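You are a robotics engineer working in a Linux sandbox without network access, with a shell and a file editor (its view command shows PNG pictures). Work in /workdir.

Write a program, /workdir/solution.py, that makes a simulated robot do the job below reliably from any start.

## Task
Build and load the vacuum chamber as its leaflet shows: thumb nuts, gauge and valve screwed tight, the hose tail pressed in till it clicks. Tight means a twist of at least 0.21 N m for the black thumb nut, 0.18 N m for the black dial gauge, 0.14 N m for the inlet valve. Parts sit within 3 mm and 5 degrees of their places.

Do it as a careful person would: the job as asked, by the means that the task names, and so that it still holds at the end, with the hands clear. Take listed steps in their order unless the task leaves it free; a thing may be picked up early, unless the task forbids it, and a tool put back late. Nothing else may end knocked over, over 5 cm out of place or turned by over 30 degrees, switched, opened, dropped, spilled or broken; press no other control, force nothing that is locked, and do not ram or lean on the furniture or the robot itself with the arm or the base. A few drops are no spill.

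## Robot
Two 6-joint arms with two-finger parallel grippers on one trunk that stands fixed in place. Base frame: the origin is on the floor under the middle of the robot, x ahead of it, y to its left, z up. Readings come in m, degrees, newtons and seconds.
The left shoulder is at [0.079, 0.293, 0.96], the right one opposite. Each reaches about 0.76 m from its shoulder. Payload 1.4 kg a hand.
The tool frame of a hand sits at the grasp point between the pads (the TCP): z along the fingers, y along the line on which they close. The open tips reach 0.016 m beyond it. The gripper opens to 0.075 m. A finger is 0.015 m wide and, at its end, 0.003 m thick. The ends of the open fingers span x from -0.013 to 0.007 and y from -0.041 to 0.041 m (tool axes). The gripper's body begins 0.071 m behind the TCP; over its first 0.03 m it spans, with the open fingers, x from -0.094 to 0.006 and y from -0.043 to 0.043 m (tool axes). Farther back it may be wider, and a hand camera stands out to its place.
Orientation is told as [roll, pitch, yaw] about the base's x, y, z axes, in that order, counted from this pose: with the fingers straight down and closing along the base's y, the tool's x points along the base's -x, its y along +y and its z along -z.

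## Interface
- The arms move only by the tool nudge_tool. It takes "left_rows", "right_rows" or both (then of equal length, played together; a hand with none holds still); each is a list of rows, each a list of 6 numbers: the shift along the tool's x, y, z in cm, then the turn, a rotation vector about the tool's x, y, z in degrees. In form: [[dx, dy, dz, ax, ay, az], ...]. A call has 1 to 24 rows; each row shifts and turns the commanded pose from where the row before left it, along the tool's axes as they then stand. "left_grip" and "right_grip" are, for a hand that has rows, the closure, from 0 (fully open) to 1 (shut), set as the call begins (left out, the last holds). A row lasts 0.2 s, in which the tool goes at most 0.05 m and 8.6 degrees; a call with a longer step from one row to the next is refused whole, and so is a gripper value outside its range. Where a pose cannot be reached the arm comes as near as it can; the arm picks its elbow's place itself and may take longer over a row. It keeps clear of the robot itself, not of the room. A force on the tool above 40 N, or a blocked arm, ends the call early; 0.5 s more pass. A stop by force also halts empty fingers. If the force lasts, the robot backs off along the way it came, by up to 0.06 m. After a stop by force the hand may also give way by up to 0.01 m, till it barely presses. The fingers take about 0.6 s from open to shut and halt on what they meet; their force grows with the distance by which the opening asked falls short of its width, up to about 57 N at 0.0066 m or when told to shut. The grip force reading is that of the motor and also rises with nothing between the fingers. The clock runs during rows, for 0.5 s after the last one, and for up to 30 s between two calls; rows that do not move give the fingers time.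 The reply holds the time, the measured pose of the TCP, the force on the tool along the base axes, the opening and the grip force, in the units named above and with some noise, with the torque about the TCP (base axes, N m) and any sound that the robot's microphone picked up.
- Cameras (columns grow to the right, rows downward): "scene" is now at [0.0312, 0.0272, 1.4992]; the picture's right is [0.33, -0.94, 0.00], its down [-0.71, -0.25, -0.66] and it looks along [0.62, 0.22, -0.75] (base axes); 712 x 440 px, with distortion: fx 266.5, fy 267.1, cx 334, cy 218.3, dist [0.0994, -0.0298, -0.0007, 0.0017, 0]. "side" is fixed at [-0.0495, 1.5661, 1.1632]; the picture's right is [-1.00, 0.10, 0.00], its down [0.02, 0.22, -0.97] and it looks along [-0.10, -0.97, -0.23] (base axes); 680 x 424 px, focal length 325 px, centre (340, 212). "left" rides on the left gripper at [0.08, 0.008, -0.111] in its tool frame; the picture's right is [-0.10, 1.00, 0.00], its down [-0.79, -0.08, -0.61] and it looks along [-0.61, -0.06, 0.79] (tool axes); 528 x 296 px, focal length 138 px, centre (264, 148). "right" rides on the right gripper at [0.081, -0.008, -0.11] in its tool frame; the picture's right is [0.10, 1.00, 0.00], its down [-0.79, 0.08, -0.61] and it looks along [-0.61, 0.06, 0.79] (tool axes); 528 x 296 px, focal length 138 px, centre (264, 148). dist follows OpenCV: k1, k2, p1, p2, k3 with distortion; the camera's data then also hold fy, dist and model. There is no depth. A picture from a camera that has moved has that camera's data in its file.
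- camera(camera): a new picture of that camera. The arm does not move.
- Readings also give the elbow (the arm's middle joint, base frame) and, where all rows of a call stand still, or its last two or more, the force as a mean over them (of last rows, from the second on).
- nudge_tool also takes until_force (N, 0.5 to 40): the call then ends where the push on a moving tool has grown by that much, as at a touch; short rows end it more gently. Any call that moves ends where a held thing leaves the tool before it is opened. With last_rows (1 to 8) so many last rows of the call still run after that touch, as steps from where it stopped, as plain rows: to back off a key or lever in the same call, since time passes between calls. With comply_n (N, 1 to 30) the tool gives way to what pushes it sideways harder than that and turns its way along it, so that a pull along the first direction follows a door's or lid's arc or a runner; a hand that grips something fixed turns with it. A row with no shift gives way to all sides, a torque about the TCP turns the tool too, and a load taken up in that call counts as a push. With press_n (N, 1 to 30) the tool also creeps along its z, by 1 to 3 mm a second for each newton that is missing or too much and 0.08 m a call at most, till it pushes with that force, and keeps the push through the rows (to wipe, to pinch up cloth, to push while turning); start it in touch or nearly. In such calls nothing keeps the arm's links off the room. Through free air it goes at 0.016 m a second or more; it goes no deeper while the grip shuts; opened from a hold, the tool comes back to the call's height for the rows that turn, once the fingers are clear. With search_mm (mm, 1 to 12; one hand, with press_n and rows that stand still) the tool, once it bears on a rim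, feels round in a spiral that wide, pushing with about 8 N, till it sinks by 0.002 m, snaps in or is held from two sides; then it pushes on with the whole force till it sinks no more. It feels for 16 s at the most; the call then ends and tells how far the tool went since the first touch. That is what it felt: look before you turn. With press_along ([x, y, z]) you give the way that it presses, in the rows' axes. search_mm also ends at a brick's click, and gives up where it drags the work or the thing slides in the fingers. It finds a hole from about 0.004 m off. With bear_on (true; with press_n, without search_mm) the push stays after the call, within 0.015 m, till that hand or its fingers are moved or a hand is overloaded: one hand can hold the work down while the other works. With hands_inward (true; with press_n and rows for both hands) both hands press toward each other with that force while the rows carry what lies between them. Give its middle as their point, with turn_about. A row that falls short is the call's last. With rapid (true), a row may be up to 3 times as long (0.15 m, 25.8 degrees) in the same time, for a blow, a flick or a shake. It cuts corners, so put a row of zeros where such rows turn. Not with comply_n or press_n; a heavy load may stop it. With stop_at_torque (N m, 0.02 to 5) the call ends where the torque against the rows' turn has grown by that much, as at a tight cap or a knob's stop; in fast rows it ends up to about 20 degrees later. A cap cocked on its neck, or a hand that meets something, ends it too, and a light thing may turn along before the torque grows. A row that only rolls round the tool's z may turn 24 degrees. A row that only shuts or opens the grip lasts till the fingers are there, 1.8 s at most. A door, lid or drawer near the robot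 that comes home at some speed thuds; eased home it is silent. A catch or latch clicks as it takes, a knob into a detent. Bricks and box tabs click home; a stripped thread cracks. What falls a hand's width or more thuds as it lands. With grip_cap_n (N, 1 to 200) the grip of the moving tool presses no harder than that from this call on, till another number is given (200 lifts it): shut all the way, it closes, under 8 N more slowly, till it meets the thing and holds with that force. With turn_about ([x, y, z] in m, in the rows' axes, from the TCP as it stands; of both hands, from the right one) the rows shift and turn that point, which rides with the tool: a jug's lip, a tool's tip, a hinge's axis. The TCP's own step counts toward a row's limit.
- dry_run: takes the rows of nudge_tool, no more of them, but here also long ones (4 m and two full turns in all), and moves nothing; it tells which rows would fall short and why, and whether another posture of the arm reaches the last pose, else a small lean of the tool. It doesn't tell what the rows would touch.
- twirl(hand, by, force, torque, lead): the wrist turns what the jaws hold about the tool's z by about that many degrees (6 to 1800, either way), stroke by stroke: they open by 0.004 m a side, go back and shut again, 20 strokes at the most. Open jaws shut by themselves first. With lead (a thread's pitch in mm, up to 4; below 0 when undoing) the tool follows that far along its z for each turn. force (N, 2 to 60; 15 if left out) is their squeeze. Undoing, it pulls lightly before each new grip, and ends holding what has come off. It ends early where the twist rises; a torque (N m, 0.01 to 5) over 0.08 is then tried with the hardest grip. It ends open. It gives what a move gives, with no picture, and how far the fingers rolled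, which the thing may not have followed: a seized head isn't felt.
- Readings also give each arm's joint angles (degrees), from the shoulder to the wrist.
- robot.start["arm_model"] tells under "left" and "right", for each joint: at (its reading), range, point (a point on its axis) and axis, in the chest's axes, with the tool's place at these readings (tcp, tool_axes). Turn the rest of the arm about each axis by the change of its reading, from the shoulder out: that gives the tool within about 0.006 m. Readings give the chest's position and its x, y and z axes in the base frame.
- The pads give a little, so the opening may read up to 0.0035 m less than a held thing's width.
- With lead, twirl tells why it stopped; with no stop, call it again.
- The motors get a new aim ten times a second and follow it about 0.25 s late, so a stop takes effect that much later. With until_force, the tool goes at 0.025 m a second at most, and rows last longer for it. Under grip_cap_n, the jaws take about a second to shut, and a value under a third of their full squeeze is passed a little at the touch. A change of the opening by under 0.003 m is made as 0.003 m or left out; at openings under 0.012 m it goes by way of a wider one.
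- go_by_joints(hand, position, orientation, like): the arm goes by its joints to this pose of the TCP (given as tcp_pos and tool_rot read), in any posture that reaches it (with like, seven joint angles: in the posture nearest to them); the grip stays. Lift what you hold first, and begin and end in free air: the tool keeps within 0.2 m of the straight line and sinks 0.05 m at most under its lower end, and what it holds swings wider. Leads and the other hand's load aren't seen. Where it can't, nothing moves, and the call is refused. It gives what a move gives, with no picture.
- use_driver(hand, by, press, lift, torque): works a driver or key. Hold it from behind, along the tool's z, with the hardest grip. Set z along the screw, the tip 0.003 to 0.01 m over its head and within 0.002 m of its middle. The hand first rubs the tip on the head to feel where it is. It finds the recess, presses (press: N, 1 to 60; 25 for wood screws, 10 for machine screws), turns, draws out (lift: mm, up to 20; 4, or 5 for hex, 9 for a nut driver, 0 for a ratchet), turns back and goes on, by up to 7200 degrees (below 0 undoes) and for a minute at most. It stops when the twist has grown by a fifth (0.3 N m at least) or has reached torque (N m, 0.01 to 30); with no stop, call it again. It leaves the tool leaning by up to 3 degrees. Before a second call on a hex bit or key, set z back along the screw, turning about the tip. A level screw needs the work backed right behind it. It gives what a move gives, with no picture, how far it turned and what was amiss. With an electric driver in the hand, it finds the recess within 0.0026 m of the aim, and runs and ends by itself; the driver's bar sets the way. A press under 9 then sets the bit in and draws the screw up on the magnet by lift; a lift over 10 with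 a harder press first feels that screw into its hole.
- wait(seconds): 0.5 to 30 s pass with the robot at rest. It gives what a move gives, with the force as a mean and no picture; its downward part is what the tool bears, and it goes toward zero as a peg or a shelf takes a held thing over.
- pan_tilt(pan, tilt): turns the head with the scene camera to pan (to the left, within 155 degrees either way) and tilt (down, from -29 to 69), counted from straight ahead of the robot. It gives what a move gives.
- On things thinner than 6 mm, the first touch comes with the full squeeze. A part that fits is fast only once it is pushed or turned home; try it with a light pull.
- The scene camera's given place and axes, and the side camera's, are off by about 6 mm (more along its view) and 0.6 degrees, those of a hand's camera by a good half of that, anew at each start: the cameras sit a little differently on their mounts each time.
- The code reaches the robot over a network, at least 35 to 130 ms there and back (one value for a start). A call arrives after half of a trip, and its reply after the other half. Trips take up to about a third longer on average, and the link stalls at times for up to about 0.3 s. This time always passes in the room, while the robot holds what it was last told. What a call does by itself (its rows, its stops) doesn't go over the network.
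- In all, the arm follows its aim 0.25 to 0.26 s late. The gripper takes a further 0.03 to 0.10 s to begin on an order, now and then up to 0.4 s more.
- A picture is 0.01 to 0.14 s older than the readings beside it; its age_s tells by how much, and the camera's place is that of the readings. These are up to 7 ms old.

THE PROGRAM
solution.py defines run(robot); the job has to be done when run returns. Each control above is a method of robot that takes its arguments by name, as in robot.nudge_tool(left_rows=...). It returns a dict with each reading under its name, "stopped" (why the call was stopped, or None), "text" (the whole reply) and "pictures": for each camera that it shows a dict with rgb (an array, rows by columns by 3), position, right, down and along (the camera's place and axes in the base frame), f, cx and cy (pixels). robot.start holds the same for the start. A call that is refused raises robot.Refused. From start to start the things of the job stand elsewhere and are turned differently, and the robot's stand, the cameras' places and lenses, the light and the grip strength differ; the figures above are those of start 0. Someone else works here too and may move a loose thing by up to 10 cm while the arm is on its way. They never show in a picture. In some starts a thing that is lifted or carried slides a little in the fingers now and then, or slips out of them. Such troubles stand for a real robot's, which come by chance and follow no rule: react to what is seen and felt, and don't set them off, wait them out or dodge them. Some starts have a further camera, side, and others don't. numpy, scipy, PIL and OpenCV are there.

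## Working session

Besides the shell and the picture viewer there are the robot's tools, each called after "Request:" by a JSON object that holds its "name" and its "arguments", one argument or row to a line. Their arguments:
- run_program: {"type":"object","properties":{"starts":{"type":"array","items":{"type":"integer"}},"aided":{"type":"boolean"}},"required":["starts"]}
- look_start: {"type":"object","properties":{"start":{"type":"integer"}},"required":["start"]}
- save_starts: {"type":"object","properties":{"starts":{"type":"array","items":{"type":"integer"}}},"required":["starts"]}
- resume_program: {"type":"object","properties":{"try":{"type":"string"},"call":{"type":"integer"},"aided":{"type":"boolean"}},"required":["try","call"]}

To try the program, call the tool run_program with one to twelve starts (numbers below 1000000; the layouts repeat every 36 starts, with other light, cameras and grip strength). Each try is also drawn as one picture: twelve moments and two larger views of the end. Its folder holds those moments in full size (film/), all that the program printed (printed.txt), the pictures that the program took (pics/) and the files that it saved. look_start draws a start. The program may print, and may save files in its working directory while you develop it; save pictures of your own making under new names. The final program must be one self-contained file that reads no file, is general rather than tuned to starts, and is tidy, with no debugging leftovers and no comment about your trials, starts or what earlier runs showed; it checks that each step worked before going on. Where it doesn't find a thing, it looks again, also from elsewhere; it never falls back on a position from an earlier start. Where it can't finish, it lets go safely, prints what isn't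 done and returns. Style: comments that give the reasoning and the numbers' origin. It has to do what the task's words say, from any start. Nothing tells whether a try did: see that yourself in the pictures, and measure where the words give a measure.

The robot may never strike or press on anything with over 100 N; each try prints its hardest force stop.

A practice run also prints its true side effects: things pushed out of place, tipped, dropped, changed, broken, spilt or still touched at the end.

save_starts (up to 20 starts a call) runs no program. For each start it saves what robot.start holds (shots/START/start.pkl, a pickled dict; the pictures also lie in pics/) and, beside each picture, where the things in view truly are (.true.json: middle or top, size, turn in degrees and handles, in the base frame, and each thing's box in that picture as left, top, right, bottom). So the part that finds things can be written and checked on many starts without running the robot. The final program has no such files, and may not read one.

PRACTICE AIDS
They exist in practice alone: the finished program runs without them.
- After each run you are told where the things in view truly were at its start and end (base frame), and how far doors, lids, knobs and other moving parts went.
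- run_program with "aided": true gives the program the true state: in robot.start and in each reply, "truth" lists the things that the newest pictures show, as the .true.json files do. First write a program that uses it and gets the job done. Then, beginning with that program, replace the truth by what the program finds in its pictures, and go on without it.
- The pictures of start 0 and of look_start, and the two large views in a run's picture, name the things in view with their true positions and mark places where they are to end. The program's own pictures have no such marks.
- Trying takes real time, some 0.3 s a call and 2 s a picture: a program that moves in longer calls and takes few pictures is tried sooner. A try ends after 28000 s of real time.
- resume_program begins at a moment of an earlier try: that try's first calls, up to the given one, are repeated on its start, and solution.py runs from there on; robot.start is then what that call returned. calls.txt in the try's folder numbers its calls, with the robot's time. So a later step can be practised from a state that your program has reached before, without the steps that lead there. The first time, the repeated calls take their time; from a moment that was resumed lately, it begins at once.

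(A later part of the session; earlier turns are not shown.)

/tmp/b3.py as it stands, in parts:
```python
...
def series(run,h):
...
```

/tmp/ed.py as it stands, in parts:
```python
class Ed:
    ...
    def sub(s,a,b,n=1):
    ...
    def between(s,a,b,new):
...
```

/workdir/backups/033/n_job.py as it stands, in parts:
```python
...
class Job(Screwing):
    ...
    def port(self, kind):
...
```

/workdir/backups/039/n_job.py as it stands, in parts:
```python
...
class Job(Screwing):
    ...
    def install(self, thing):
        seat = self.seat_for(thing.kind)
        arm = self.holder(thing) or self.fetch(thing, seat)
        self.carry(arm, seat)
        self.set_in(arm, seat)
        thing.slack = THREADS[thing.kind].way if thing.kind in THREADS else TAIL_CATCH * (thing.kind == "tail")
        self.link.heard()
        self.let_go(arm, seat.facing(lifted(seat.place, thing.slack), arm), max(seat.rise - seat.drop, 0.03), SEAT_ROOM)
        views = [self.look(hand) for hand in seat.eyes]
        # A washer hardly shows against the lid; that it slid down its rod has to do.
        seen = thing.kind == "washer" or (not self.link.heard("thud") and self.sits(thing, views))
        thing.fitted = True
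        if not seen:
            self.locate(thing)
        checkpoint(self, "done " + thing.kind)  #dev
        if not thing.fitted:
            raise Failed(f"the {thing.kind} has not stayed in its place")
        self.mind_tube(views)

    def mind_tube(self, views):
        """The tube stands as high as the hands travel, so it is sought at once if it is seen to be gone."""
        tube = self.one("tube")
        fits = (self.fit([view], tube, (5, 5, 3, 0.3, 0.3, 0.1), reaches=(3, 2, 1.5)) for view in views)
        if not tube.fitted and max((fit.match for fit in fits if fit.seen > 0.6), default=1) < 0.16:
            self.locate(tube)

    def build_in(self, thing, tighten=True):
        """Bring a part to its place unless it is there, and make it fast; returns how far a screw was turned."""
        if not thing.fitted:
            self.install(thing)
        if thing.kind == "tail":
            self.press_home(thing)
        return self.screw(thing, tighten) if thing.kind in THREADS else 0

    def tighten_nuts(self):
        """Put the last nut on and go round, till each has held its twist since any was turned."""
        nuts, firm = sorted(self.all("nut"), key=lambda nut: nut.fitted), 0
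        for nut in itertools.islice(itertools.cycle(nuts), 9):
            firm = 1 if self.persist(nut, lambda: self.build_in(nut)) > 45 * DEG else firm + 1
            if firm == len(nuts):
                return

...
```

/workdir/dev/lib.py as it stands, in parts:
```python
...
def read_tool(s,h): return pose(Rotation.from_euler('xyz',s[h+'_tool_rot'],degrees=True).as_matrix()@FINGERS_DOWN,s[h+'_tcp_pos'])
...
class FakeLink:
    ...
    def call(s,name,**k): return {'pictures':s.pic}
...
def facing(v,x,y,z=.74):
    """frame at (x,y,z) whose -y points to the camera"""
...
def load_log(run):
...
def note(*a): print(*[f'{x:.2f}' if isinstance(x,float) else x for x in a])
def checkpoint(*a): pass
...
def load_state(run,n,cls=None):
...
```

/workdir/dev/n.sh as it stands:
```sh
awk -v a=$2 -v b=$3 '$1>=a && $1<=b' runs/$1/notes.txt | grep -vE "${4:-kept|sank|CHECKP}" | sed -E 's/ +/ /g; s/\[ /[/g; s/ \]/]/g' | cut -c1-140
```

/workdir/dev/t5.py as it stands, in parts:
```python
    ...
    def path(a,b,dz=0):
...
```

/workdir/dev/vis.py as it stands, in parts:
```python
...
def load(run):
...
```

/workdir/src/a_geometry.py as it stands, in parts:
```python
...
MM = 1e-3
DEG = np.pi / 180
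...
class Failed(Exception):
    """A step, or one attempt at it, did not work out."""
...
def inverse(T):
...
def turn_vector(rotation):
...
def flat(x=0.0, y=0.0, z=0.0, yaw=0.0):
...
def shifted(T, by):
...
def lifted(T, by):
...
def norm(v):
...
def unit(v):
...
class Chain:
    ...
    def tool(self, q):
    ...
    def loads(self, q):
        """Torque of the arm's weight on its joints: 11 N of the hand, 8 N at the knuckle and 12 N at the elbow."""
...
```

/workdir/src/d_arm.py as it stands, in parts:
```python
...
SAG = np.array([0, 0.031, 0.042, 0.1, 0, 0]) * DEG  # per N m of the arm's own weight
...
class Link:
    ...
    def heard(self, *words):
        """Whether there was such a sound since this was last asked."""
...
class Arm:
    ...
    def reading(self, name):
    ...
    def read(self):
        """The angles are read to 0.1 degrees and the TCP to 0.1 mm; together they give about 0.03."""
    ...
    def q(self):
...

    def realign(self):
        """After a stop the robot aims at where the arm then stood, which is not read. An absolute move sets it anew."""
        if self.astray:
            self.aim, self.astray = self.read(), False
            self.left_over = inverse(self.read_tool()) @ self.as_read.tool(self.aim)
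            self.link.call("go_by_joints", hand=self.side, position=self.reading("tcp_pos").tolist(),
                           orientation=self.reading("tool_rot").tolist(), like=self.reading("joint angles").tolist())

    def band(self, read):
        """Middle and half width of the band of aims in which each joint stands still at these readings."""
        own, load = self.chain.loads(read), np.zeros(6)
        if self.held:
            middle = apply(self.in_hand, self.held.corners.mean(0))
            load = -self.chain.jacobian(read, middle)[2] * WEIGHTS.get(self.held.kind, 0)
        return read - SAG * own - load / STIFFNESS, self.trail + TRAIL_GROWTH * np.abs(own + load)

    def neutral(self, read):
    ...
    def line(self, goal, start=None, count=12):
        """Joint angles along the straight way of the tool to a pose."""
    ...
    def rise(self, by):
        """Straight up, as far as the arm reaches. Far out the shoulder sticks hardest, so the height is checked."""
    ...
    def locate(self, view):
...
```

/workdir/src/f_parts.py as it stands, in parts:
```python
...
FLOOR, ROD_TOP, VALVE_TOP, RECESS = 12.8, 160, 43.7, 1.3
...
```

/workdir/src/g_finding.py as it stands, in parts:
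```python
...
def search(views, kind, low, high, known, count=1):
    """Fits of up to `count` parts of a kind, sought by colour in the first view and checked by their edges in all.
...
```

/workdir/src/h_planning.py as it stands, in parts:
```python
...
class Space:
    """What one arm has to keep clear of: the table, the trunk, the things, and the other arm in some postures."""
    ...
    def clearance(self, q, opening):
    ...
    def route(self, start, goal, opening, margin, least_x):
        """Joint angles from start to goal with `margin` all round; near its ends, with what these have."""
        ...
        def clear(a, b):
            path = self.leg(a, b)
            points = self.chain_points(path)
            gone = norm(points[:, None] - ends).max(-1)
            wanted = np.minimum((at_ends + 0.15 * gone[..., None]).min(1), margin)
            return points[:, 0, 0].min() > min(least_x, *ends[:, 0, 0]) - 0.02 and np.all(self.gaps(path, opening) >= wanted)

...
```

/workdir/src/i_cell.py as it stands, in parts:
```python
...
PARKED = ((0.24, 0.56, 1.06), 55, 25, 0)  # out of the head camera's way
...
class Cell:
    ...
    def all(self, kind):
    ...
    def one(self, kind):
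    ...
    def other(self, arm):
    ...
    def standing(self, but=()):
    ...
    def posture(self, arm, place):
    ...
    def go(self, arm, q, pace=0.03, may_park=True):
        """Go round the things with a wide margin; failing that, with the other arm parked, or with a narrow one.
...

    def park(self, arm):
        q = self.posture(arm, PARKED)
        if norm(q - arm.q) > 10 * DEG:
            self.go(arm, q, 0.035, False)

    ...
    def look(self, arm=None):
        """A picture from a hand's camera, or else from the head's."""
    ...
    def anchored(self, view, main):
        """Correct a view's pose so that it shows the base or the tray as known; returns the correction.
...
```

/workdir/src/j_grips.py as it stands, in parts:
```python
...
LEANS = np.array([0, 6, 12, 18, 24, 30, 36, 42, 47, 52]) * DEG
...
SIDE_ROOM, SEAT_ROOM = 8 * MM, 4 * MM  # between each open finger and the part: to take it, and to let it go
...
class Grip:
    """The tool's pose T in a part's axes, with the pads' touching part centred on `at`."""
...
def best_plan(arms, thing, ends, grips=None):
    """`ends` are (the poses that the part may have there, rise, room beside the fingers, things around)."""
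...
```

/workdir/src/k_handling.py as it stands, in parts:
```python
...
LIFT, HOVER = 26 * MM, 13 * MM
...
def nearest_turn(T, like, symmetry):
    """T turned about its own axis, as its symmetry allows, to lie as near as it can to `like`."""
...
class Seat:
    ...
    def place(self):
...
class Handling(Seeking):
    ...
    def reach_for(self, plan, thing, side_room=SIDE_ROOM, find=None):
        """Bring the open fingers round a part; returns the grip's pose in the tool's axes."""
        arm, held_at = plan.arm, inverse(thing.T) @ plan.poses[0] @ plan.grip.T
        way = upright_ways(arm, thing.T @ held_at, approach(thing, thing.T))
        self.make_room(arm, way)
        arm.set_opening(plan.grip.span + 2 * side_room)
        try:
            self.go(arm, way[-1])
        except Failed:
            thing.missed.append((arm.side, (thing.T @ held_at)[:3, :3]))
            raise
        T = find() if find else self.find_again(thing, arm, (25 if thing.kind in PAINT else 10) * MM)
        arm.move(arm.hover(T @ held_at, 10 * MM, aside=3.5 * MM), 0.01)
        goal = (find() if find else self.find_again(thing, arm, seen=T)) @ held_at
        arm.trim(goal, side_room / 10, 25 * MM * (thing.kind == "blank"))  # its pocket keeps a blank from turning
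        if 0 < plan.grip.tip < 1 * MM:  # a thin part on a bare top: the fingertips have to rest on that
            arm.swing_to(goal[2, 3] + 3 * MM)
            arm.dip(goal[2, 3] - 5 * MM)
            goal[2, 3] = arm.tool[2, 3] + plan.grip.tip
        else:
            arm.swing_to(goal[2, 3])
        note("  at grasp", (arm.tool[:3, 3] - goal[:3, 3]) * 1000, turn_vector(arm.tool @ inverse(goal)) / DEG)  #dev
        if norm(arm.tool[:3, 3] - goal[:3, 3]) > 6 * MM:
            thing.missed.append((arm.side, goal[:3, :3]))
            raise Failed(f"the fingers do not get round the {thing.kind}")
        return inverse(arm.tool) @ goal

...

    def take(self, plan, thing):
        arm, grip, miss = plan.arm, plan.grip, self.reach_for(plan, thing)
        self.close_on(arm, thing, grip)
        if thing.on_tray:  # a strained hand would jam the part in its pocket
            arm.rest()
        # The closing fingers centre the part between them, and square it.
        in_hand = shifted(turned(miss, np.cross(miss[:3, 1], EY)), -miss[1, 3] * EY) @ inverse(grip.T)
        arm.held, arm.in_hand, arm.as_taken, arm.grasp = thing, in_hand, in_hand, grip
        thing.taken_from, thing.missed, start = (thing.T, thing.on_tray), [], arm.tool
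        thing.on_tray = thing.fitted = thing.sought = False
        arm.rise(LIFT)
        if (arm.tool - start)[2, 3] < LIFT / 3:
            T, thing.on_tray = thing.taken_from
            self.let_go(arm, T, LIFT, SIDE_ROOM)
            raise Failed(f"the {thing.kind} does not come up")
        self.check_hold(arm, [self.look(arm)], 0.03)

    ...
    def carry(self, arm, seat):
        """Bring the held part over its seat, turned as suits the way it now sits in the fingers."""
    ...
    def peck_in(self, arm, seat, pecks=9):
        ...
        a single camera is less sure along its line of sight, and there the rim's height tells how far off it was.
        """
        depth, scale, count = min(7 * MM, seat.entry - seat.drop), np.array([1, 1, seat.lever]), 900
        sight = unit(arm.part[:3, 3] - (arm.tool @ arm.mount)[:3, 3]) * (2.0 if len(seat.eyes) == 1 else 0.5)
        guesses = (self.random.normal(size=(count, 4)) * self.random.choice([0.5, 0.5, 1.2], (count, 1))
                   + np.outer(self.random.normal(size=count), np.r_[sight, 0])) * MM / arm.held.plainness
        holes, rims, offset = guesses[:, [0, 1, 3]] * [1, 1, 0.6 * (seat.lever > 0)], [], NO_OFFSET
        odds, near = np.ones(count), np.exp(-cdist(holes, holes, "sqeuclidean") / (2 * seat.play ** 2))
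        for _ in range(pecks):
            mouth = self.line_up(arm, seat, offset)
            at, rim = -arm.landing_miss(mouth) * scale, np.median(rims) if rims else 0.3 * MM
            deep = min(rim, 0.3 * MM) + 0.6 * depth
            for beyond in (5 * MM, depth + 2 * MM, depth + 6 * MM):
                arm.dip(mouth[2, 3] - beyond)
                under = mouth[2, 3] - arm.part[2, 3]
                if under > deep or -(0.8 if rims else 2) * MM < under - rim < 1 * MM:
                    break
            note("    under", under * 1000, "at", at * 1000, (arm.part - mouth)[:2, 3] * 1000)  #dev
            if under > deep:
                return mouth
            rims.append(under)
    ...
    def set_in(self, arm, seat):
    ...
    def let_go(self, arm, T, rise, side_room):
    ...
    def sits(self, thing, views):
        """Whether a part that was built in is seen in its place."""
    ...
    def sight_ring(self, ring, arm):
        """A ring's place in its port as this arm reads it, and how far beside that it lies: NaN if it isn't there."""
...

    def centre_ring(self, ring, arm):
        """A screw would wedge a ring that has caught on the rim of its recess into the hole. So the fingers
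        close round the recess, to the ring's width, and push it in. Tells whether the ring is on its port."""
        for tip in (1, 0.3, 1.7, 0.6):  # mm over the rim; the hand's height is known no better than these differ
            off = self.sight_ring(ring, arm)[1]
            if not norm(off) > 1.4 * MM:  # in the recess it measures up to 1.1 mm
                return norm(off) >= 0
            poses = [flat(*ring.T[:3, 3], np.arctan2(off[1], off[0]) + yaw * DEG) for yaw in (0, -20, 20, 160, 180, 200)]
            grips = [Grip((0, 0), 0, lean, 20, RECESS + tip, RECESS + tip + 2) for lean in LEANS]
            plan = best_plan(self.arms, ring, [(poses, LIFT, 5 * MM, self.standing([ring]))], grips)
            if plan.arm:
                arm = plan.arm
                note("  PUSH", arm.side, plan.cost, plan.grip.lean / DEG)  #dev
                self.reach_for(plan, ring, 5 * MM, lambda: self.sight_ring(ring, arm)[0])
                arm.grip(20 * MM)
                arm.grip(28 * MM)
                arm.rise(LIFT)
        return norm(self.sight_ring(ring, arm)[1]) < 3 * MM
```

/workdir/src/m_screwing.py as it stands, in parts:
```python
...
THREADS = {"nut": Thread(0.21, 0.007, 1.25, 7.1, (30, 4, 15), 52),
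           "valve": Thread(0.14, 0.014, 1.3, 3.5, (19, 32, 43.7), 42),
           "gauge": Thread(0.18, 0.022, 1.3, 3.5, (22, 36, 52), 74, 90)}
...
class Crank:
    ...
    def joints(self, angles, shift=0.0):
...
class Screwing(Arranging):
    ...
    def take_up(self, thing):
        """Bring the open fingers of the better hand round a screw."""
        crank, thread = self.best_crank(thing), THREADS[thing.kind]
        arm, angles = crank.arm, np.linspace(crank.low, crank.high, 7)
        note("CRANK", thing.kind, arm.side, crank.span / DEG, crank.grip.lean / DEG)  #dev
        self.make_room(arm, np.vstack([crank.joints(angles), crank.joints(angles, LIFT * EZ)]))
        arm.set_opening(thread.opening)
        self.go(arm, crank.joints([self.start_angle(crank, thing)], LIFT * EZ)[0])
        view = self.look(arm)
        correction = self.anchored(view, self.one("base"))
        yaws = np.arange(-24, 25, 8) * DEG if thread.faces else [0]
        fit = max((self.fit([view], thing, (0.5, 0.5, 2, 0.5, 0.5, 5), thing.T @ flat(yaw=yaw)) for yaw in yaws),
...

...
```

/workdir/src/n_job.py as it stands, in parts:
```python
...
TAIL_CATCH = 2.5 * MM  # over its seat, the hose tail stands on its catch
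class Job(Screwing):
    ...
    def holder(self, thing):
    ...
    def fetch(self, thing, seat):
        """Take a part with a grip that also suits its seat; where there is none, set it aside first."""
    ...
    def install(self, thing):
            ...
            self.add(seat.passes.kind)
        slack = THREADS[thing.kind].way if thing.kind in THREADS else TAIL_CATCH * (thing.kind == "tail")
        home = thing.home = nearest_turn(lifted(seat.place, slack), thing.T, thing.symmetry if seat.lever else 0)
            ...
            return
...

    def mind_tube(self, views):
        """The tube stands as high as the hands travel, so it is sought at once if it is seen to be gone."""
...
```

```bash
cd /workdir && cat > /tmp/b6.py <<'EOF'
exec(open('/tmp/b3.py').read().split("if __name__")[0])
np.set_printoptions(precision=1)
D={**pickle.load(open('/tmp/S35.pkl','rb')),**pickle.load(open('/tmp/S113.pkl','rb'))}
for st,N in (('35',26),('114',60)):
    S=D[st,'right']; ch=Chain('right'); k=(S[:,1]>=7)&np.isfinite(S[:,8]); q=S[k,2:8]*DEG; a=q+S[k,8:14]*DEG+SAG*ch.loads(q)
    E=inverse(ch.tool(a))@ch.tool(q); d=(ch.tool(q)-ch.tool(a))[:,:3,3]*1000; r=turn_vector(ch.tool(q)@inverse(ch.tool(a)))/DEG
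    n=S[k,0]
    if st=='35':
        for i in range(N): print(int(n[i]),q[i]/DEG,d[i],r[i])
    for i in range(0,len(n),12): print(st,int(n[i]),np.median(d[i:i+12],0),np.median(r[i:i+12],0).round(2).tolist())
EOF
python /tmp/b6.py | cut -c1-120
```

```text
4 [-55.3  -1.5  88.6  68.   89.9  -0.4] [-0.2  0.7 -0.6] [0.2 0.2 0.2]
22 [-25.4  -0.7 101.8  69.3  86.7 -20. ] [-0.3  0.1  1.1] [-0.2 -0.1 -0.1]
24 [-24.1  23.7  77.2  56.3  69.6 -25.2] [ 1.2 -0.   1.2] [-0.2 -0.2  0.1]
26 [ 10.7  21.8  80.3  50.6  83.2 -32.7] [ 0.6 -0.5  0. ] [0.1 0.2 0.1]
28 [ 15.8  -3.6 108.2  59.3  77.5 -72.4] [ 0.1 -0.   0.5] [ 0.1 -0.3 -0. ]
30 [ 32.1   0.4 102.   62.6 103.3  65.6] [ 0.2  0.3 -1.7] [-0.1  0.1 -0.2]
32 [31.9 14.  93.6 30.3 88.1 -2.3] [ 0.7 -1.3  1.2] [-0.1  0.  -0. ]
34 [ 11.5  -7.8 113.3  69.9  88.6  -8.5] [-1.7 -0.   0.6] [-0.2  0.1  0. ]
36 [-55.4  -1.8  89.1  67.8  89.8  -0.4] [-1.2  1.5 -1.6] [0.3 0.2 0.1]
54 [27.8 38.7 55.8 41.2 97.1  3.4] [-7.8 -0.5  9.7] [-0.1  0.9  1.1]
55 [50.6 53.5 74.8  2.9 98.9  4.4] [-4.5  2.9  0.2] [-0.1  0.1  0.3]
57 [49.7 57.2 76.1 -3.3 98.7  4.1] [ 0.5 -0.7  1. ] [ 0.  -0.1  0.1]
65 [49.9 58.2 76.1 -4.  98.7  4.1] [0.3 0.9 2.2] [ 0.2 -0.2  0. ]
68 [50.8 56.2 81.3 -8.  99.   7.4] [64.7 29.1 39.9] [ 10.2 -11.3  -1.7]
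69 [ 51.9  53.2  86.9  -9.9 100.2   8.4] [61.  35.9 45. ] [ 11.3 -11.3  -1.7]
70 [ 52.6  51.1  91.2 -12.3 101.    8.7] [59.7 38.9 45.1] [ 11.7 -11.1  -1.8]
71 [ 53.4  49.   95.3 -14.3 101.4   8.8] [61.3 41.5 46.7] [ 12.1 -11.1  -1.8]
72 [ 54.4  46.7  99.4 -15.2 101.9   9.3] [61.4 43.2 48.6] [ 12.2 -11.   -1.9]
73 [ 55.3  44.9 103.8 -18.6 102.9   9.9] [62.5 43.7 48.2] [ 12.8 -11.5  -2.4]
74 [ 56.5  43.1 107.  -19.5 103.9  10.6] [65.  44.7 49.6] [ 12.6 -11.7  -3.1]
77 [ 55.9  37.2 106.  -13.5 104.4  10.2] [ 1.3 -0.5 -0.1] [-0.1 -0.1 -0.1]
79 [-33.6   3.   90.2  57.   93.4  -2.2] [ 5.6 -4.7 -9.7] [-0.5  0.8 -1.2]
80 [-56.1  -2.9  89.8  66.1  90.   -5.8] [-0.3  0.1  0.5] [-0.   0.   0.2]
84 [41.  16.7 93.8 31.8 89.4 -4.2] [ 0.6 -4.6 16.1] [ 0.2 -1.5 -0.1]
97 [-56.3  -2.8  89.8  66.1  90.3  -6. ] [  7.1  -1.5 -10.8] [ 1.4 -0.2  0.6]
123 [ 59.1  -3.8 137.6 -15.  104.7 -15.5] [-4.3 -5.4  2.5] [-0.5  1.5 -1.6]
35 4 [-0.1 -0.   0.6] [-0.1, 0.14, 0.06]
35 65 [60.3 32.5 42.4] [10.72, -11.03, -1.73]
35 97 [-4.3 -0.4 -1. ] [0.13, 0.67, 0.13]
35 202 [-0.5  1.3  2.2] [0.38, -0.1, -0.01]
35 238 [-2.3  1.2  1.1] [0.19, 0.06, 0.21]
35 282 [-3.4  1.2  1.3] [0.18, 0.16, 0.04]
35 329 [-2.5 -0.7 -2. ] [0.29, 0.55, 0.02]
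35 449 [-3.   1.   0.7] [0.03, 0.21, -0.01]
35 483 [-5.4  2.7 -5.9] [0.13, 0.82, 0.24]
35 523 [ -7.3  -5.1 -16.4] [-1.62, 2.21, -0.45]
35 879 [-4.   0.5 -0.6] [0.32, 0.28, 0.04]
35 924 [-1.2  0.1 -0.7] [0.17, 0.14, 0.13]
35 1065 [-2.  -1.  -2.2] [-0.16, 0.48, 0.06]
35 1155 [-0.5 -0.1 -0.8] [0.15, 0.03, 0.07]
114 4 [ 0.2 -0.1  0.2] [-0.01, 0.03, -0.03]
114 126 [0.1 0.5 1. ] [0.03, -0.13, -0.01]
114 165 [0.2 0.1 1. ] [0.02, -0.09, 0.0]
114 213 [0.5 0.4 1.1] [0.09, -0.13, 0.04]
114 249 [ 0.6  0.5 -0. ] [0.05, -0.06, -0.01]
114 591 [-2.4 -1.2 -2.6] [-0.29, 0.51, 0.0]
114 631 [-1.5 -0.4 -2. ] [-0.12, 0.42, 0.03]
114 667 [-1.1 -0.3 -2.8] [-0.13, 0.34, -0.02]
114 695 [-0.6 -0.6 -1.9] [-0.17, 0.34, -0.01]
114 727 [-0.5  0.3  0.3] [0.03, -0.54, 0.02]
114 742 [-0.9  0.4 -1.8] [0.01, 0.4, 0.22]
114 807 [-1.4 -1.6 -2. ] [-0.24, 0.43, 0.0]
114 837 [-0.7 -0.6 -1.2] [0.1, 0.27, 0.01]
114 853 [ 1.6 -0.4  5.2] [0.91, -0.32, -0.13]
114 869 [ 2.2 -0.2  7.1] [0.92, -0.81, -0.09]
114 885 [ 2.1 -0.7 -2.6] [0.06, 0.43, 0.23]
114 902 [-1.1 -0.5 -4. ] [-0.26, 0.35, 0.03]
114 935 [-1.1 -0.4 -1.9] [-0.16, 0.42, -0.0]
114 993 [-1.4 -1.2 -2.7] [-0.2, 0.45, -0.02]
114 1031 [ 0.6  0.2 -2.2] [0.14, 0.24, 0.51]
114 1045 [-0.3 -1.  -1.9] [-0.13, 0.27, 0.04]
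114 1071 [-0.7 -0.7 -2.7] [-0.17, 0.22, -0.01]
114 1101 [ 1.8 -0.1  4.8] [0.82, -0.39, 0.05]
114 1113 [ 2.6 -0.1 -1.2] [0.07, 0.18, 0.02]
114 1130 [-0.6 -0.4 -3. ] [-0.1, 0.6, 0.01]
```

```bash
cd /workdir && cat > /tmp/b7.py <<'EOF'
exec(open('/tmp/b3.py').read().split("if __name__")[0])
np.set_printoptions(precision=2)
R=[d for d in sorted(glob.glob('/workdir/runs/04[3567]*')) if open(d+'/calls.txt').read().count('go_by_joints')>2]
for d in R[int(sys.argv[1])::2]:
    run=os.path.basename(d); L=load_log(run); G=[(l['n'],l['args']['hand'],l['args']['like'][3]) for l in L if l['name']=='go_by_joints' and l['n']>10]
    load=load_log; load_log=lambda r:L
    SS={h:series(run,h) for h in {g[1] for g in G}}; load_log=load
    for n,h,e in G:
        S=SS[h]; end=min([m for m,k,_ in G if k==h and m>n]+[n+400]); ch=Chain(h)
        k=(S[:,1]>=7)&np.isfinite(S[:,8])&(S[:,0]>n)&(S[:,0]<end)
        if k.sum()<20: continue
        q=S[k,2:8]*DEG; a=q+S[k,8:14]*DEG+SAG*ch.loads(q)
        print(run,h[0],n,'elbow',e,k.sum(),np.median((ch.tool(q)-ch.tool(a))[:,:3,3]*1000,0),np.median(turn_vector(ch.tool(q)@inverse(ch.tool(a)))/DEG,0))
EOF
export OMP_NUM_THREADS=1; python /tmp/b7.py 0 > /tmp/o1 & python /tmp/b7.py 1 > /tmp/o2; wait; cat /tmp/o1 /tmp/o2; echo; awk '/over red gasket/{f=1} /done red gasket/{f=0} f' runs/047_start114/notes.txt | grep "under\|down\|FAILED" | cut -c1-100 | head -24
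```

```text
043_start84 l 302 elbow 88.9 164 [ 0.2  -0.01  0.19] [-0.   -0.06 -0.  ]
043_start84 r 1034 elbow 90.4 151 [-0.1   0.05  0.48] [-0.02 -0.03  0.03]
045_start79 l 140 elbow 107.6 89 [-0.22  0.21 -0.36] [0.02 0.07 0.  ]
045_start79 l 745 elbow 89.6 83 [ 0.84 -0.8   0.57] [-0.08 -0.16  0.14]
045_start79 r 846 elbow 16.8 66 [-0.41 -0.27 -0.21] [-0.02  0.05  0.03]
045_start88 r 777 elbow 54.9 46 [ 0.05 -0.11  0.09] [ 0.01 -0.03 -0.  ]
045_start94 r 432 elbow 70.3 41 [ 0.11 -1.23  0.78] [-0.14  0.    0.03]
046_start31 l 98 elbow 119.1 59 [-0.5   0.66 -0.09] [0.05 0.11 0.02]
047_start110 r 853 elbow 119.7 49 [-0.   -0.3   0.38] [0.   0.01 0.02]
047_start114 l 544 elbow 84.4 57 [ 0.5  -0.04 -0.17] [-0.01 -0.01 -0.  ]
045_start78 l 118 elbow 59.3 64 [-0.81  0.68 -0.78] [ 0.11  0.23 -0.  ]
045_start78 r 803 elbow 93.5 150 [ 0.35 -0.04  0.36] [ 0.05 -0.07  0.01]
045_start85 l 801 elbow 49.9 115 [ 0.26 -1.07  0.72] [-0.07 -0.11  0.06]
045_start90 l 981 elbow 94.1 32 [ 0.2  -0.3   0.37] [-0.06 -0.06  0.04]
046_start25 l 184 elbow 68.6 22 [ 0.14 -0.17  0.38] [0.02 0.07 0.01]
046_start25 l 233 elbow 132.4 39 [-0.22 -0.3  -0.19] [-0.02  0.08 -0.1 ]
046_start33 l 873 elbow 93.7 23 [ 0.27 -0.48 -0.03] [-0.06 -0.03  0.02]
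047_start111 l 1064 elbow 92.3 40 [0.32 0.1  0.73] [ 0.05 -0.03 -0.04]
047_start35 l 100 elbow 104.6 71 [-0.18  0.23 -0.54] [0.03 0.08 0.  ]

 353     under 3.16 at [0.31 0.04 0.  ] [0.57 0.71]
 362     under 2.51 at [-0.31  0.32 -0.  ] [-0.98  0.2 ]
 368     under 3.78 at [ 0.89 -0.62  0.  ] [ 0.29 -0.23]
 373     under 2.82 at [-1.02 -0.22 -0.  ] [-1.11  0.1 ]
 382     under 2.20 at [0.62 1.01 0.  ] [0.09 1.47]
 390     under 3.46 at [ 1.85  0.42 -0.  ] [1.03 0.56]
 398     under 2.37 at [-0.85 -0.94 -0.  ] [-0.86 -1.13]
 413     under 2.18 at [-0.9   0.58  0.  ] [-1.5   0.39]
 424     under 0.76 at [ 1.22 -1.04 -0.  ] [ 2.16 -1.39]
 427 FAILED the red gasket does not go into its seat
 444     under 2.32 at [0.01 0.09 0.  ] [0.62 0.11]
 453     under -1.03 at [ 0.12 -0.79 -0.  ] [ 1.57 -1.85]
 468     under 2.97 at [0.06 0.43 0.  ] [0.67 0.93]
 478     under 2.09 at [-2.01 -0.41 -0.  ] [-1.99  0.28]
 485     under -1.02 at [ 0.89 -0.7  -0.  ] [ 2.36 -2.43]
 498     under 1.95 at [-1.06  0.57  0.  ] [-0.1   0.36]
 504     under 2.68 at [-0.   -1.13 -0.  ] [-0.1  -0.68]
 512     under 2.23 at [-0.77  1.49  0.  ] [-0.97  1.45]
 518     under 2.90 at [ 1.32 -0.64  0.  ] [ 0.93 -0.14]
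 521 FAILED the red gasket does not go into its seat
 543 FAILED the left arm was stopped: stopped in row 7 (left hand): the held thing left the tool; th
 577     under 4.18 at [-0.1  -0.27  0.  ] [-0.64  0.59]
 578     down [-0.69  1.32 -0.34] [0.19 0.06 0.04]
```

```bash
cd /workdir && python - <<'EOF'
import glob,re
for f in sorted(glob.glob('runs/04[3567]*/notes.txt')):
    t=open(f).read(); m=re.search(r'over red gasket(.*?)done red gasket',t,re.S)
    if not m: continue
    s=m[1]; P=re.findall(r'PLAN red gasket (\w)\w+ \S+ (\d+)',t); U=[round(float(u),1) for u in re.findall(r'under (\S+)',s)]; D=[d.split()[2] for d in re.findall(r'down \[(.*?)\]',s)]
    print(f[6:8],f[14:-10],*P[0],str(U).replace(' ',''),*D)
EOF
grep -n '"red gasket"' src/f_parts.py | cut -c1-220; bash dev/n.sh 047_start114 340 373 "anchor\|jogged\|sank" | grep -v "anchor\|jogged\|sank" | cut -c1-100
```

```text
43 73 l 24 [4.3] -1.35
43 74 l 42 [0.4,1.2,0.9,4.7] 0.83
43 77 l 24 [4.3] 1.55
43 80 l 42 [4.0] 0.09
43 81 l 24 [4.2] 1.73
43 82 l 36 [4.0] -0.22
43 83 l 24 [6.0] -0.46
43 84 l 42 [5.2] 1.13
43 87 l 47 [4.3] -0.04
43 92 l 24 [4.1] 0.97
45 75 l 36 [3.7,1.9,2.8,2.8,1.0,-1.3,2.7,0.1,-2.1,4.2] 2.04
45 76 l 24 [5.8] 0.76
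45 78 l 47 [4.5] 1.19
45 79 l 36 [5.3] -1.71
45 85 l 42 [4.0] 1.32
45 86 l 30 [4.5] 1.6
45 88 l 24 [5.1] 0.36
45 89 l 24 [5.0] 0.41
45 90 l 24 [5.8] 0.03
45 94 l 47 [4.4] -0.08
45 95 l 24 [4.5] 0.24
46 24 l 24 [3.9] 1.29
46 26 l 24 [3.2,3.5,-2.5,3.4,-3.5,0.2,1.3,3.5,1.4,3.5,3.1,3.1,1.7,2.7,3.8,3.6,2.4,4.1] 1.01
46 27 l 52 [4.3] 0.06
46 28 l 24 [4.5] 2.49
46 29 l 18 [-1.3,2.7] 3.43 1.97
46 30 l 30 [4.4] -0.33
46 31 l 24 [4.2] 1.51
46 32 l 52 [4.0] 1.15
46 33 l 24 [4.6] 1.26
46 34 l 24 [0.7,1.0,2.3,3.0,0.8,0.9,0.3,4.1] 0.72
47 108 l 42 [4.4] 0.52
47 109 l 24 [4.6] -0.01
47 110 l 42 [4.8] -0.06
47 111 l 36 [5.3] 0.39
47 112 l 24 [4.3] 0.21
47 113 l 24 [3.5,1.9,1.9,3.5,-2.2,3.5,2.6,-1.1,1.8,-1.4,-1.4,-1.6,-1.0,-2.2,2.5] 2.04
47 114 l 47 [3.2,2.5,3.8,2.8,2.2,3.5,2.4,2.2,0.8,2.3,-1.0,3.0,2.1,-1.0,1.9,2.7,2.2,2.9,4.2] -0.34
47 115 l 36 [0.2,3.8] 1.41
47 116 l 42 [4.3] 0.57
47 117 l 24 [-1.3,4.3] 0.66
47 35 l 47 [4.5] 0.18
86:    "red gasket": ([Round(59.8, (0, 10), hole=46.8, edges="tbT", tone=RED)], 0),
 340 CHECKPOINT over red gasket wall 1042 clock 694.70
 342 target [2.04 -0.36 0.53] 0.33 0.54
 342 held [-1.21 0.79 0.22] [-0.24 0.02 -0.16] 0.87 0.61 0.78 12.30
 342 miss [1.92 -0.55] -0.02 askew 0.45 above 13.99
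 346 target [-0.73 0.72 1.17] 0.25 0.51
 346 held [0.15 -0.22 3.1] [0.62 0.33 0.05] 0.59 0.35 0.82 12.30
 346 miss [0.11 0.56] -0.00 askew 0.33 above 7.98
 353 under 3.16 at [0.31 0.04 0.] [0.57 0.71]
 356 target [1.61 1.28 0.3] 0.30 0.54
 356 held [-0.07 -0.25 -0.32] [-0.34 -0.28 -0.01] 0.58 0.53 0.84 12.30
 356 miss [-0.78 -0.29] -0.00 askew 0.50 above 3.77
 362 under 2.51 at [-0.31 0.32 -0.] [-0.98 0.2]
 365 target [1.91 1.23 0.14] 0.38 0.57
 365 held [0.27 0.76 -2.06] [-0.6 -1.07 0.01] 0.75 0.38 0.82 12.30
 365 miss [0.62 -0.03] -0.01 askew 0.98 above 4.04
 368 under 3.78 at [0.89 -0.62 0.] [0.29 -0.23]
 371 target [1.78 1.31 0.4] 0.29 0.48
 371 held [0.02 -0. 0.] [-0.57 0.01 -0.01] 0.65 0.44 0.82 12.30
 371 miss [-2.16 0.] -0.01 askew 1.15 above 4.54
 373 under 2.82 at [-1.02 -0.22 -0.] [-1.11 0.1]
```

```bash
cd /workdir && grep -n "^def unit" -A3 src/a_geometry.py && cat dev/full.py && cat > /tmp/e4.py <<'EOF'
exec(open('dev/ed.py').read())
with Ed('src/d_arm.py') as e:
    e.between('''    def realign(self):''','''    def band(''','''    def realign(self):
        """After a stop the robot aims at where the arm then stood, which is not read. An absolute move sets it anew."""
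        if self.astray:
            self.astray, aim, told = False, self.read(), self.read_tool()
            with contextlib.suppress(Failed):
                self.link.call("go_by_joints", hand=self.side, position=self.reading("tcp_pos").tolist(),
                               orientation=self.reading("tool_rot").tolist(), like=self.reading("joint angles").tolist())
                self.aim, self.left_over = aim, inverse(told) @ self.as_read.tool(aim)

''')
with Ed('src/h_planning.py') as e:
    e.sub('''(at_ends + 0.15 * gone[..., None])''','''(at_ends + (0.15 if margin > 0.01 else 0.03) * gone[..., None])''')
with Ed('src/i_cell.py') as e:
    e.sub('''    def park(self, arm):''','''    def arrive(self, arm, q):
        """Go to where fine work begins. On some earlier way, the robot's own guard may have shifted the aim unnoticed."""
        self.go(arm, q)
        arm.astray = not arm.at_ease
        note("  arrive", arm.side, (arm.aim - arm.neutral(arm.read())) / DEG, arm.astray)  #dev
        arm.realign()

    def park(self, arm):''')
with Ed('src/m_screwing.py') as e:
    e.sub('''self.go(arm, crank.joints(''','''self.arrive(arm, crank.joints(''')
with Ed('src/k_handling.py') as e:
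    e.sub('''            self.go(arm, way[-1])
        except''','''            self.arrive(arm, way[-1])
        except''')
    e.sub('''    def take(self, plan, thing):
        arm, grip, miss = plan.arm, plan.grip, self.reach_for(plan, thing)''','''    def take(self, plan, thing, side_room=SIDE_ROOM, find=None):
        arm, grip, miss = plan.arm, plan.grip, self.reach_for(plan, thing, side_room, find)''')
    e.sub('''        for _ in range(pecks):''','''        for peck in range(pecks):''')
    e.sub('''            deep = min(rim, 0.3 * MM) + 0.6 * depth
''','''            deep = min(rim, 0.3 * MM) + (0.6 - 0.025 * peck) * depth  # the mouth may be higher than it looks
''')
    e.between('''    def centre_ring(''',None,'''    def ring_plan(self, ring, line, lift, tip, side_room):
        """Fingers that close nearly along a level line, as round a ring that lay `lift` mm over its place."""
        poses = [flat(*lifted(ring.T, lift * MM)[:3, 3], np.arctan2(line[1], line[0]) + yaw * DEG)
                 for yaw in (0, -20, 20, 160, 180, 200)]
        grips = [Grip((0, 0), 0, lean, 20, tip, tip + 2) for lean in LEANS]
        return best_plan(self.arms, ring, [(poses, LIFT, side_room, self.standing([ring]))], grips)

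    def lift_ring(self, ring, off):
        """Take a ring that lies aslant in its port by its sides, with the fingertips resting on the rim."""
        def find():
            T, now = self.sight_ring(ring, plan.arm)
            return shifted(T, np.r_[off if np.isnan(now).any() else now, 0])

        plan = self.ring_plan(ring, (-off[1], off[0]), RECESS, 0.9, 1.5 * MM)
        if plan.arm:
            note("  LIFT", plan.arm.side, plan.cost, plan.grip.lean / DEG)  #dev
            self.take(plan, ring, 1.5 * MM, find)

    def centre_ring(self, ring, off):
        """A screw would wedge a ring that has caught on the rim of its recess into the hole. So the fingers
        close round the recess, to the ring's width, and push it in. Tells whether the ring is seen in its port."""
        for tip in (1, 0.3, 1.7, 0.6):  # mm over the rim; the hand's height is known no better than these differ
            if not norm(off) > 1.4 * MM:  # in the recess it measures up to 1.1 mm
                break
            side_room = max(5 * MM, norm(off) + 2 * MM)
            plan = self.ring_plan(ring, off, 0, RECESS + tip, side_room)
            if plan.arm:
                note("  PUSH", plan.arm.side, plan.cost, plan.grip.lean / DEG)  #dev
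                self.reach_for(plan, ring, side_room, lambda: self.sight_ring(ring, plan.arm)[0])
                plan.arm.grip(20 * MM)
                plan.arm.grip(28 * MM)
                plan.arm.rise(LIFT)
                off = self.sight_ring(ring, plan.arm)[1]
        if norm(off) > 2.2 * MM:  # that far off, its low side dips into the hole and can't be pushed
            self.lift_ring(ring, off)
            raise Failed("the ring has caught on the rim of its recess")
        return not np.isnan(off).any()
''')
with Ed('src/n_job.py') as e:
    e.between('''        slack = THREADS[thing.kind].way if''','''    def mind_tube''','''        thing.slack = THREADS[thing.kind].way if thing.kind in THREADS else TAIL_CATCH * (thing.kind == "tail")
        thing.home = nearest_turn(lifted(seat.place, thing.slack), thing.T, thing.symmetry if seat.lever else 0)
        arm, off, views = self.holder(thing), (thing.T - thing.home)[:3, 3], []
        askew = norm(turn_vector(thing.T @ inverse(thing.home))) * thing.size.max()
        if not arm and (norm(off) < 8 * MM if thing.kind == "ring" else norm(off) < 2.5 * MM and askew < 5 * MM):
            thing.T = thing.home  # it has slipped from the fingers into its place; a ring perhaps not quite
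            seen = thing.kind != "ring" or self.centre_ring(thing, off[:2] + 1.5 * MM * unit(off[:2]))
        else:
            arm = arm or self.fetch(thing, seat)
            self.carry(arm, seat)
            self.set_in(arm, seat)
            seen, views = self.leave_in(arm, seat)
        thing.fitted = True
        if not seen:
            self.locate(thing)
        checkpoint(self, "done " + thing.kind)  #dev
        if not thing.fitted:
            raise Failed(f"the {thing.kind} has not stayed in its place")
        self.mind_tube(views)

    def leave_in(self, arm, seat):
        """Let go of the part in its seat; returns whether it is seen to stay there, and the pictures taken."""
        thing = arm.held
        self.link.heard()
        self.let_go(arm, seat.facing(lifted(seat.place, thing.slack), arm), max(seat.rise - seat.drop, 0.03), SEAT_ROOM)
        if thing.kind == "ring":
            return self.centre_ring(thing, self.sight_ring(thing, arm)[1]), []
        thing.fitted, fell = True, self.link.heard("thud")
        views = [self.look(hand) for hand in seat.eyes]
        for view in views:
            with contextlib.suppress(Missing):
                self.anchored(view, self.one("base"))
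        # A washer hardly shows against the lid; that it slid down its rod has to do.
        return thing.kind == "washer" or (not fell and self.sits(thing, views)), views

''')
EOF
python /tmp/e4.py; cat > /tmp/b8.py <<'EOF'
exec(open('/workdir/dev/lib.py').read())
for n in (1118,1122):
    c=load_state('047_start117',n); arm=c.arms[1]; sp=Space(arm,c.standing(),c.other(arm))
    p=sp.route(arm.q,c.posture(arm,PARKED),arm.opening,.008,-9); print(p is not None and (sp.clearance(p,arm.opening)*1000)[:14].round())
c=load_state('047_start111',803); r=[t for t in c.all('ring') if not t.on_tray][0]; r.T=r.home
for a in range(0,180,30):
    p=c.ring_plan(r,(np.cos(a*DEG),np.sin(a*DEG)),RECESS,.9,1.5*MM); print(a,p.arm and (p.arm.side,round(p.cost,1),round(p.grip.lean/DEG)))
EOF
python /tmp/b8.py; grep -B12 "FAILED" runs/047_start115/notes.txt | grep -v anchor | cut -c1-140
```

```text
104:def unit(v):
105-    return v / (norm(v)[..., None] + 1e-12)
106-
107-
_run=run; _recover=Job.recover; MISHAPS=[0]
def _rec(self,*a,**k):
    MISHAPS[0]+=1
    if MISHAPS[0]>12 or self.link.readings.get('clock',0)>3600: self.finish(); raise RuntimeError('dev limit')
    return _recover(self,*a,**k)
Job.recover=_rec
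def _t(robot):
    _run(robot); LOG.append(dict(name='camera',n=CALLS[0]+1,args=dict(camera='scene'),reply=_slim(robot.camera(camera='scene')),wall=time.time()-T0))
run=guarded(_t)
[ 3.  3.  3.  3.  5. 10. 10. 15. 20. 25. 25. 30. 30. 30.]
[ 3.  3.  3.  3.  3.  3.  3.  3.  4.  7.  7.  7.  9. 10.]
0 ('left', np.float64(1.0), 24)
30 ('left', np.float64(0.7), 24)
60 ('left', np.float64(0.7), 24)
90 ('left', np.float64(0.8), 24)
120 ('right', np.float64(0.8), 24)
150 ('right', np.float64(0.8), 24)
 693 CHECKPOINT done nut wall 2269 clock 1380.80
 693 CRANK nut left 140.00 36.00
 698   screw [ 0.    0.14 -0.74] [-0.17  0.19 -0.  ] 0.52 0.81
 699      off [-1.84  0.3  -3.96] 0.03
 701    turned nut 139.30 lag 0.73 Mz 0.01 F [-0.5  0.3 -0.1] off [ 5.13  5.55 -4.58] 29.20
 702      off [-2.85  1.13 -5.88] -0.19
 703       sank 5.88 -1.89 0.75
 703      off [-1.93 -0.8  -1.88] -0.28
 704    turned nut 278.08 lag 0.95 Mz 0.09 F [-3.6  1.7 -0.4] off [ 5.18  6.89 -3.07] 29.20
 705      off [0.96 0.14 0.61] 0.05
 706    turned nut 416.81 lag 1.31 Mz 0.04 F [-5.3  1.6 -0.3] off [ 8.3  10.08 -0.35] 28.30
 706 FAILED the fingers have slipped off the nut
```

```bash
cd /workdir && export OMP_NUM_THREADS=1 && python build.py dev/full.py && timeout 400 python dev/mock.py 6 dev/full.py 2>&1 | tail -8
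```

```text
3425 lines
4 DRAG left 12.82 47.00 [-135.    3.    0.] [34.54 29.64 29.8 ]
The chamber is built and loaded.
1123 wall 66.40 cpu 66.34
calls 1123 sim s 2128
```

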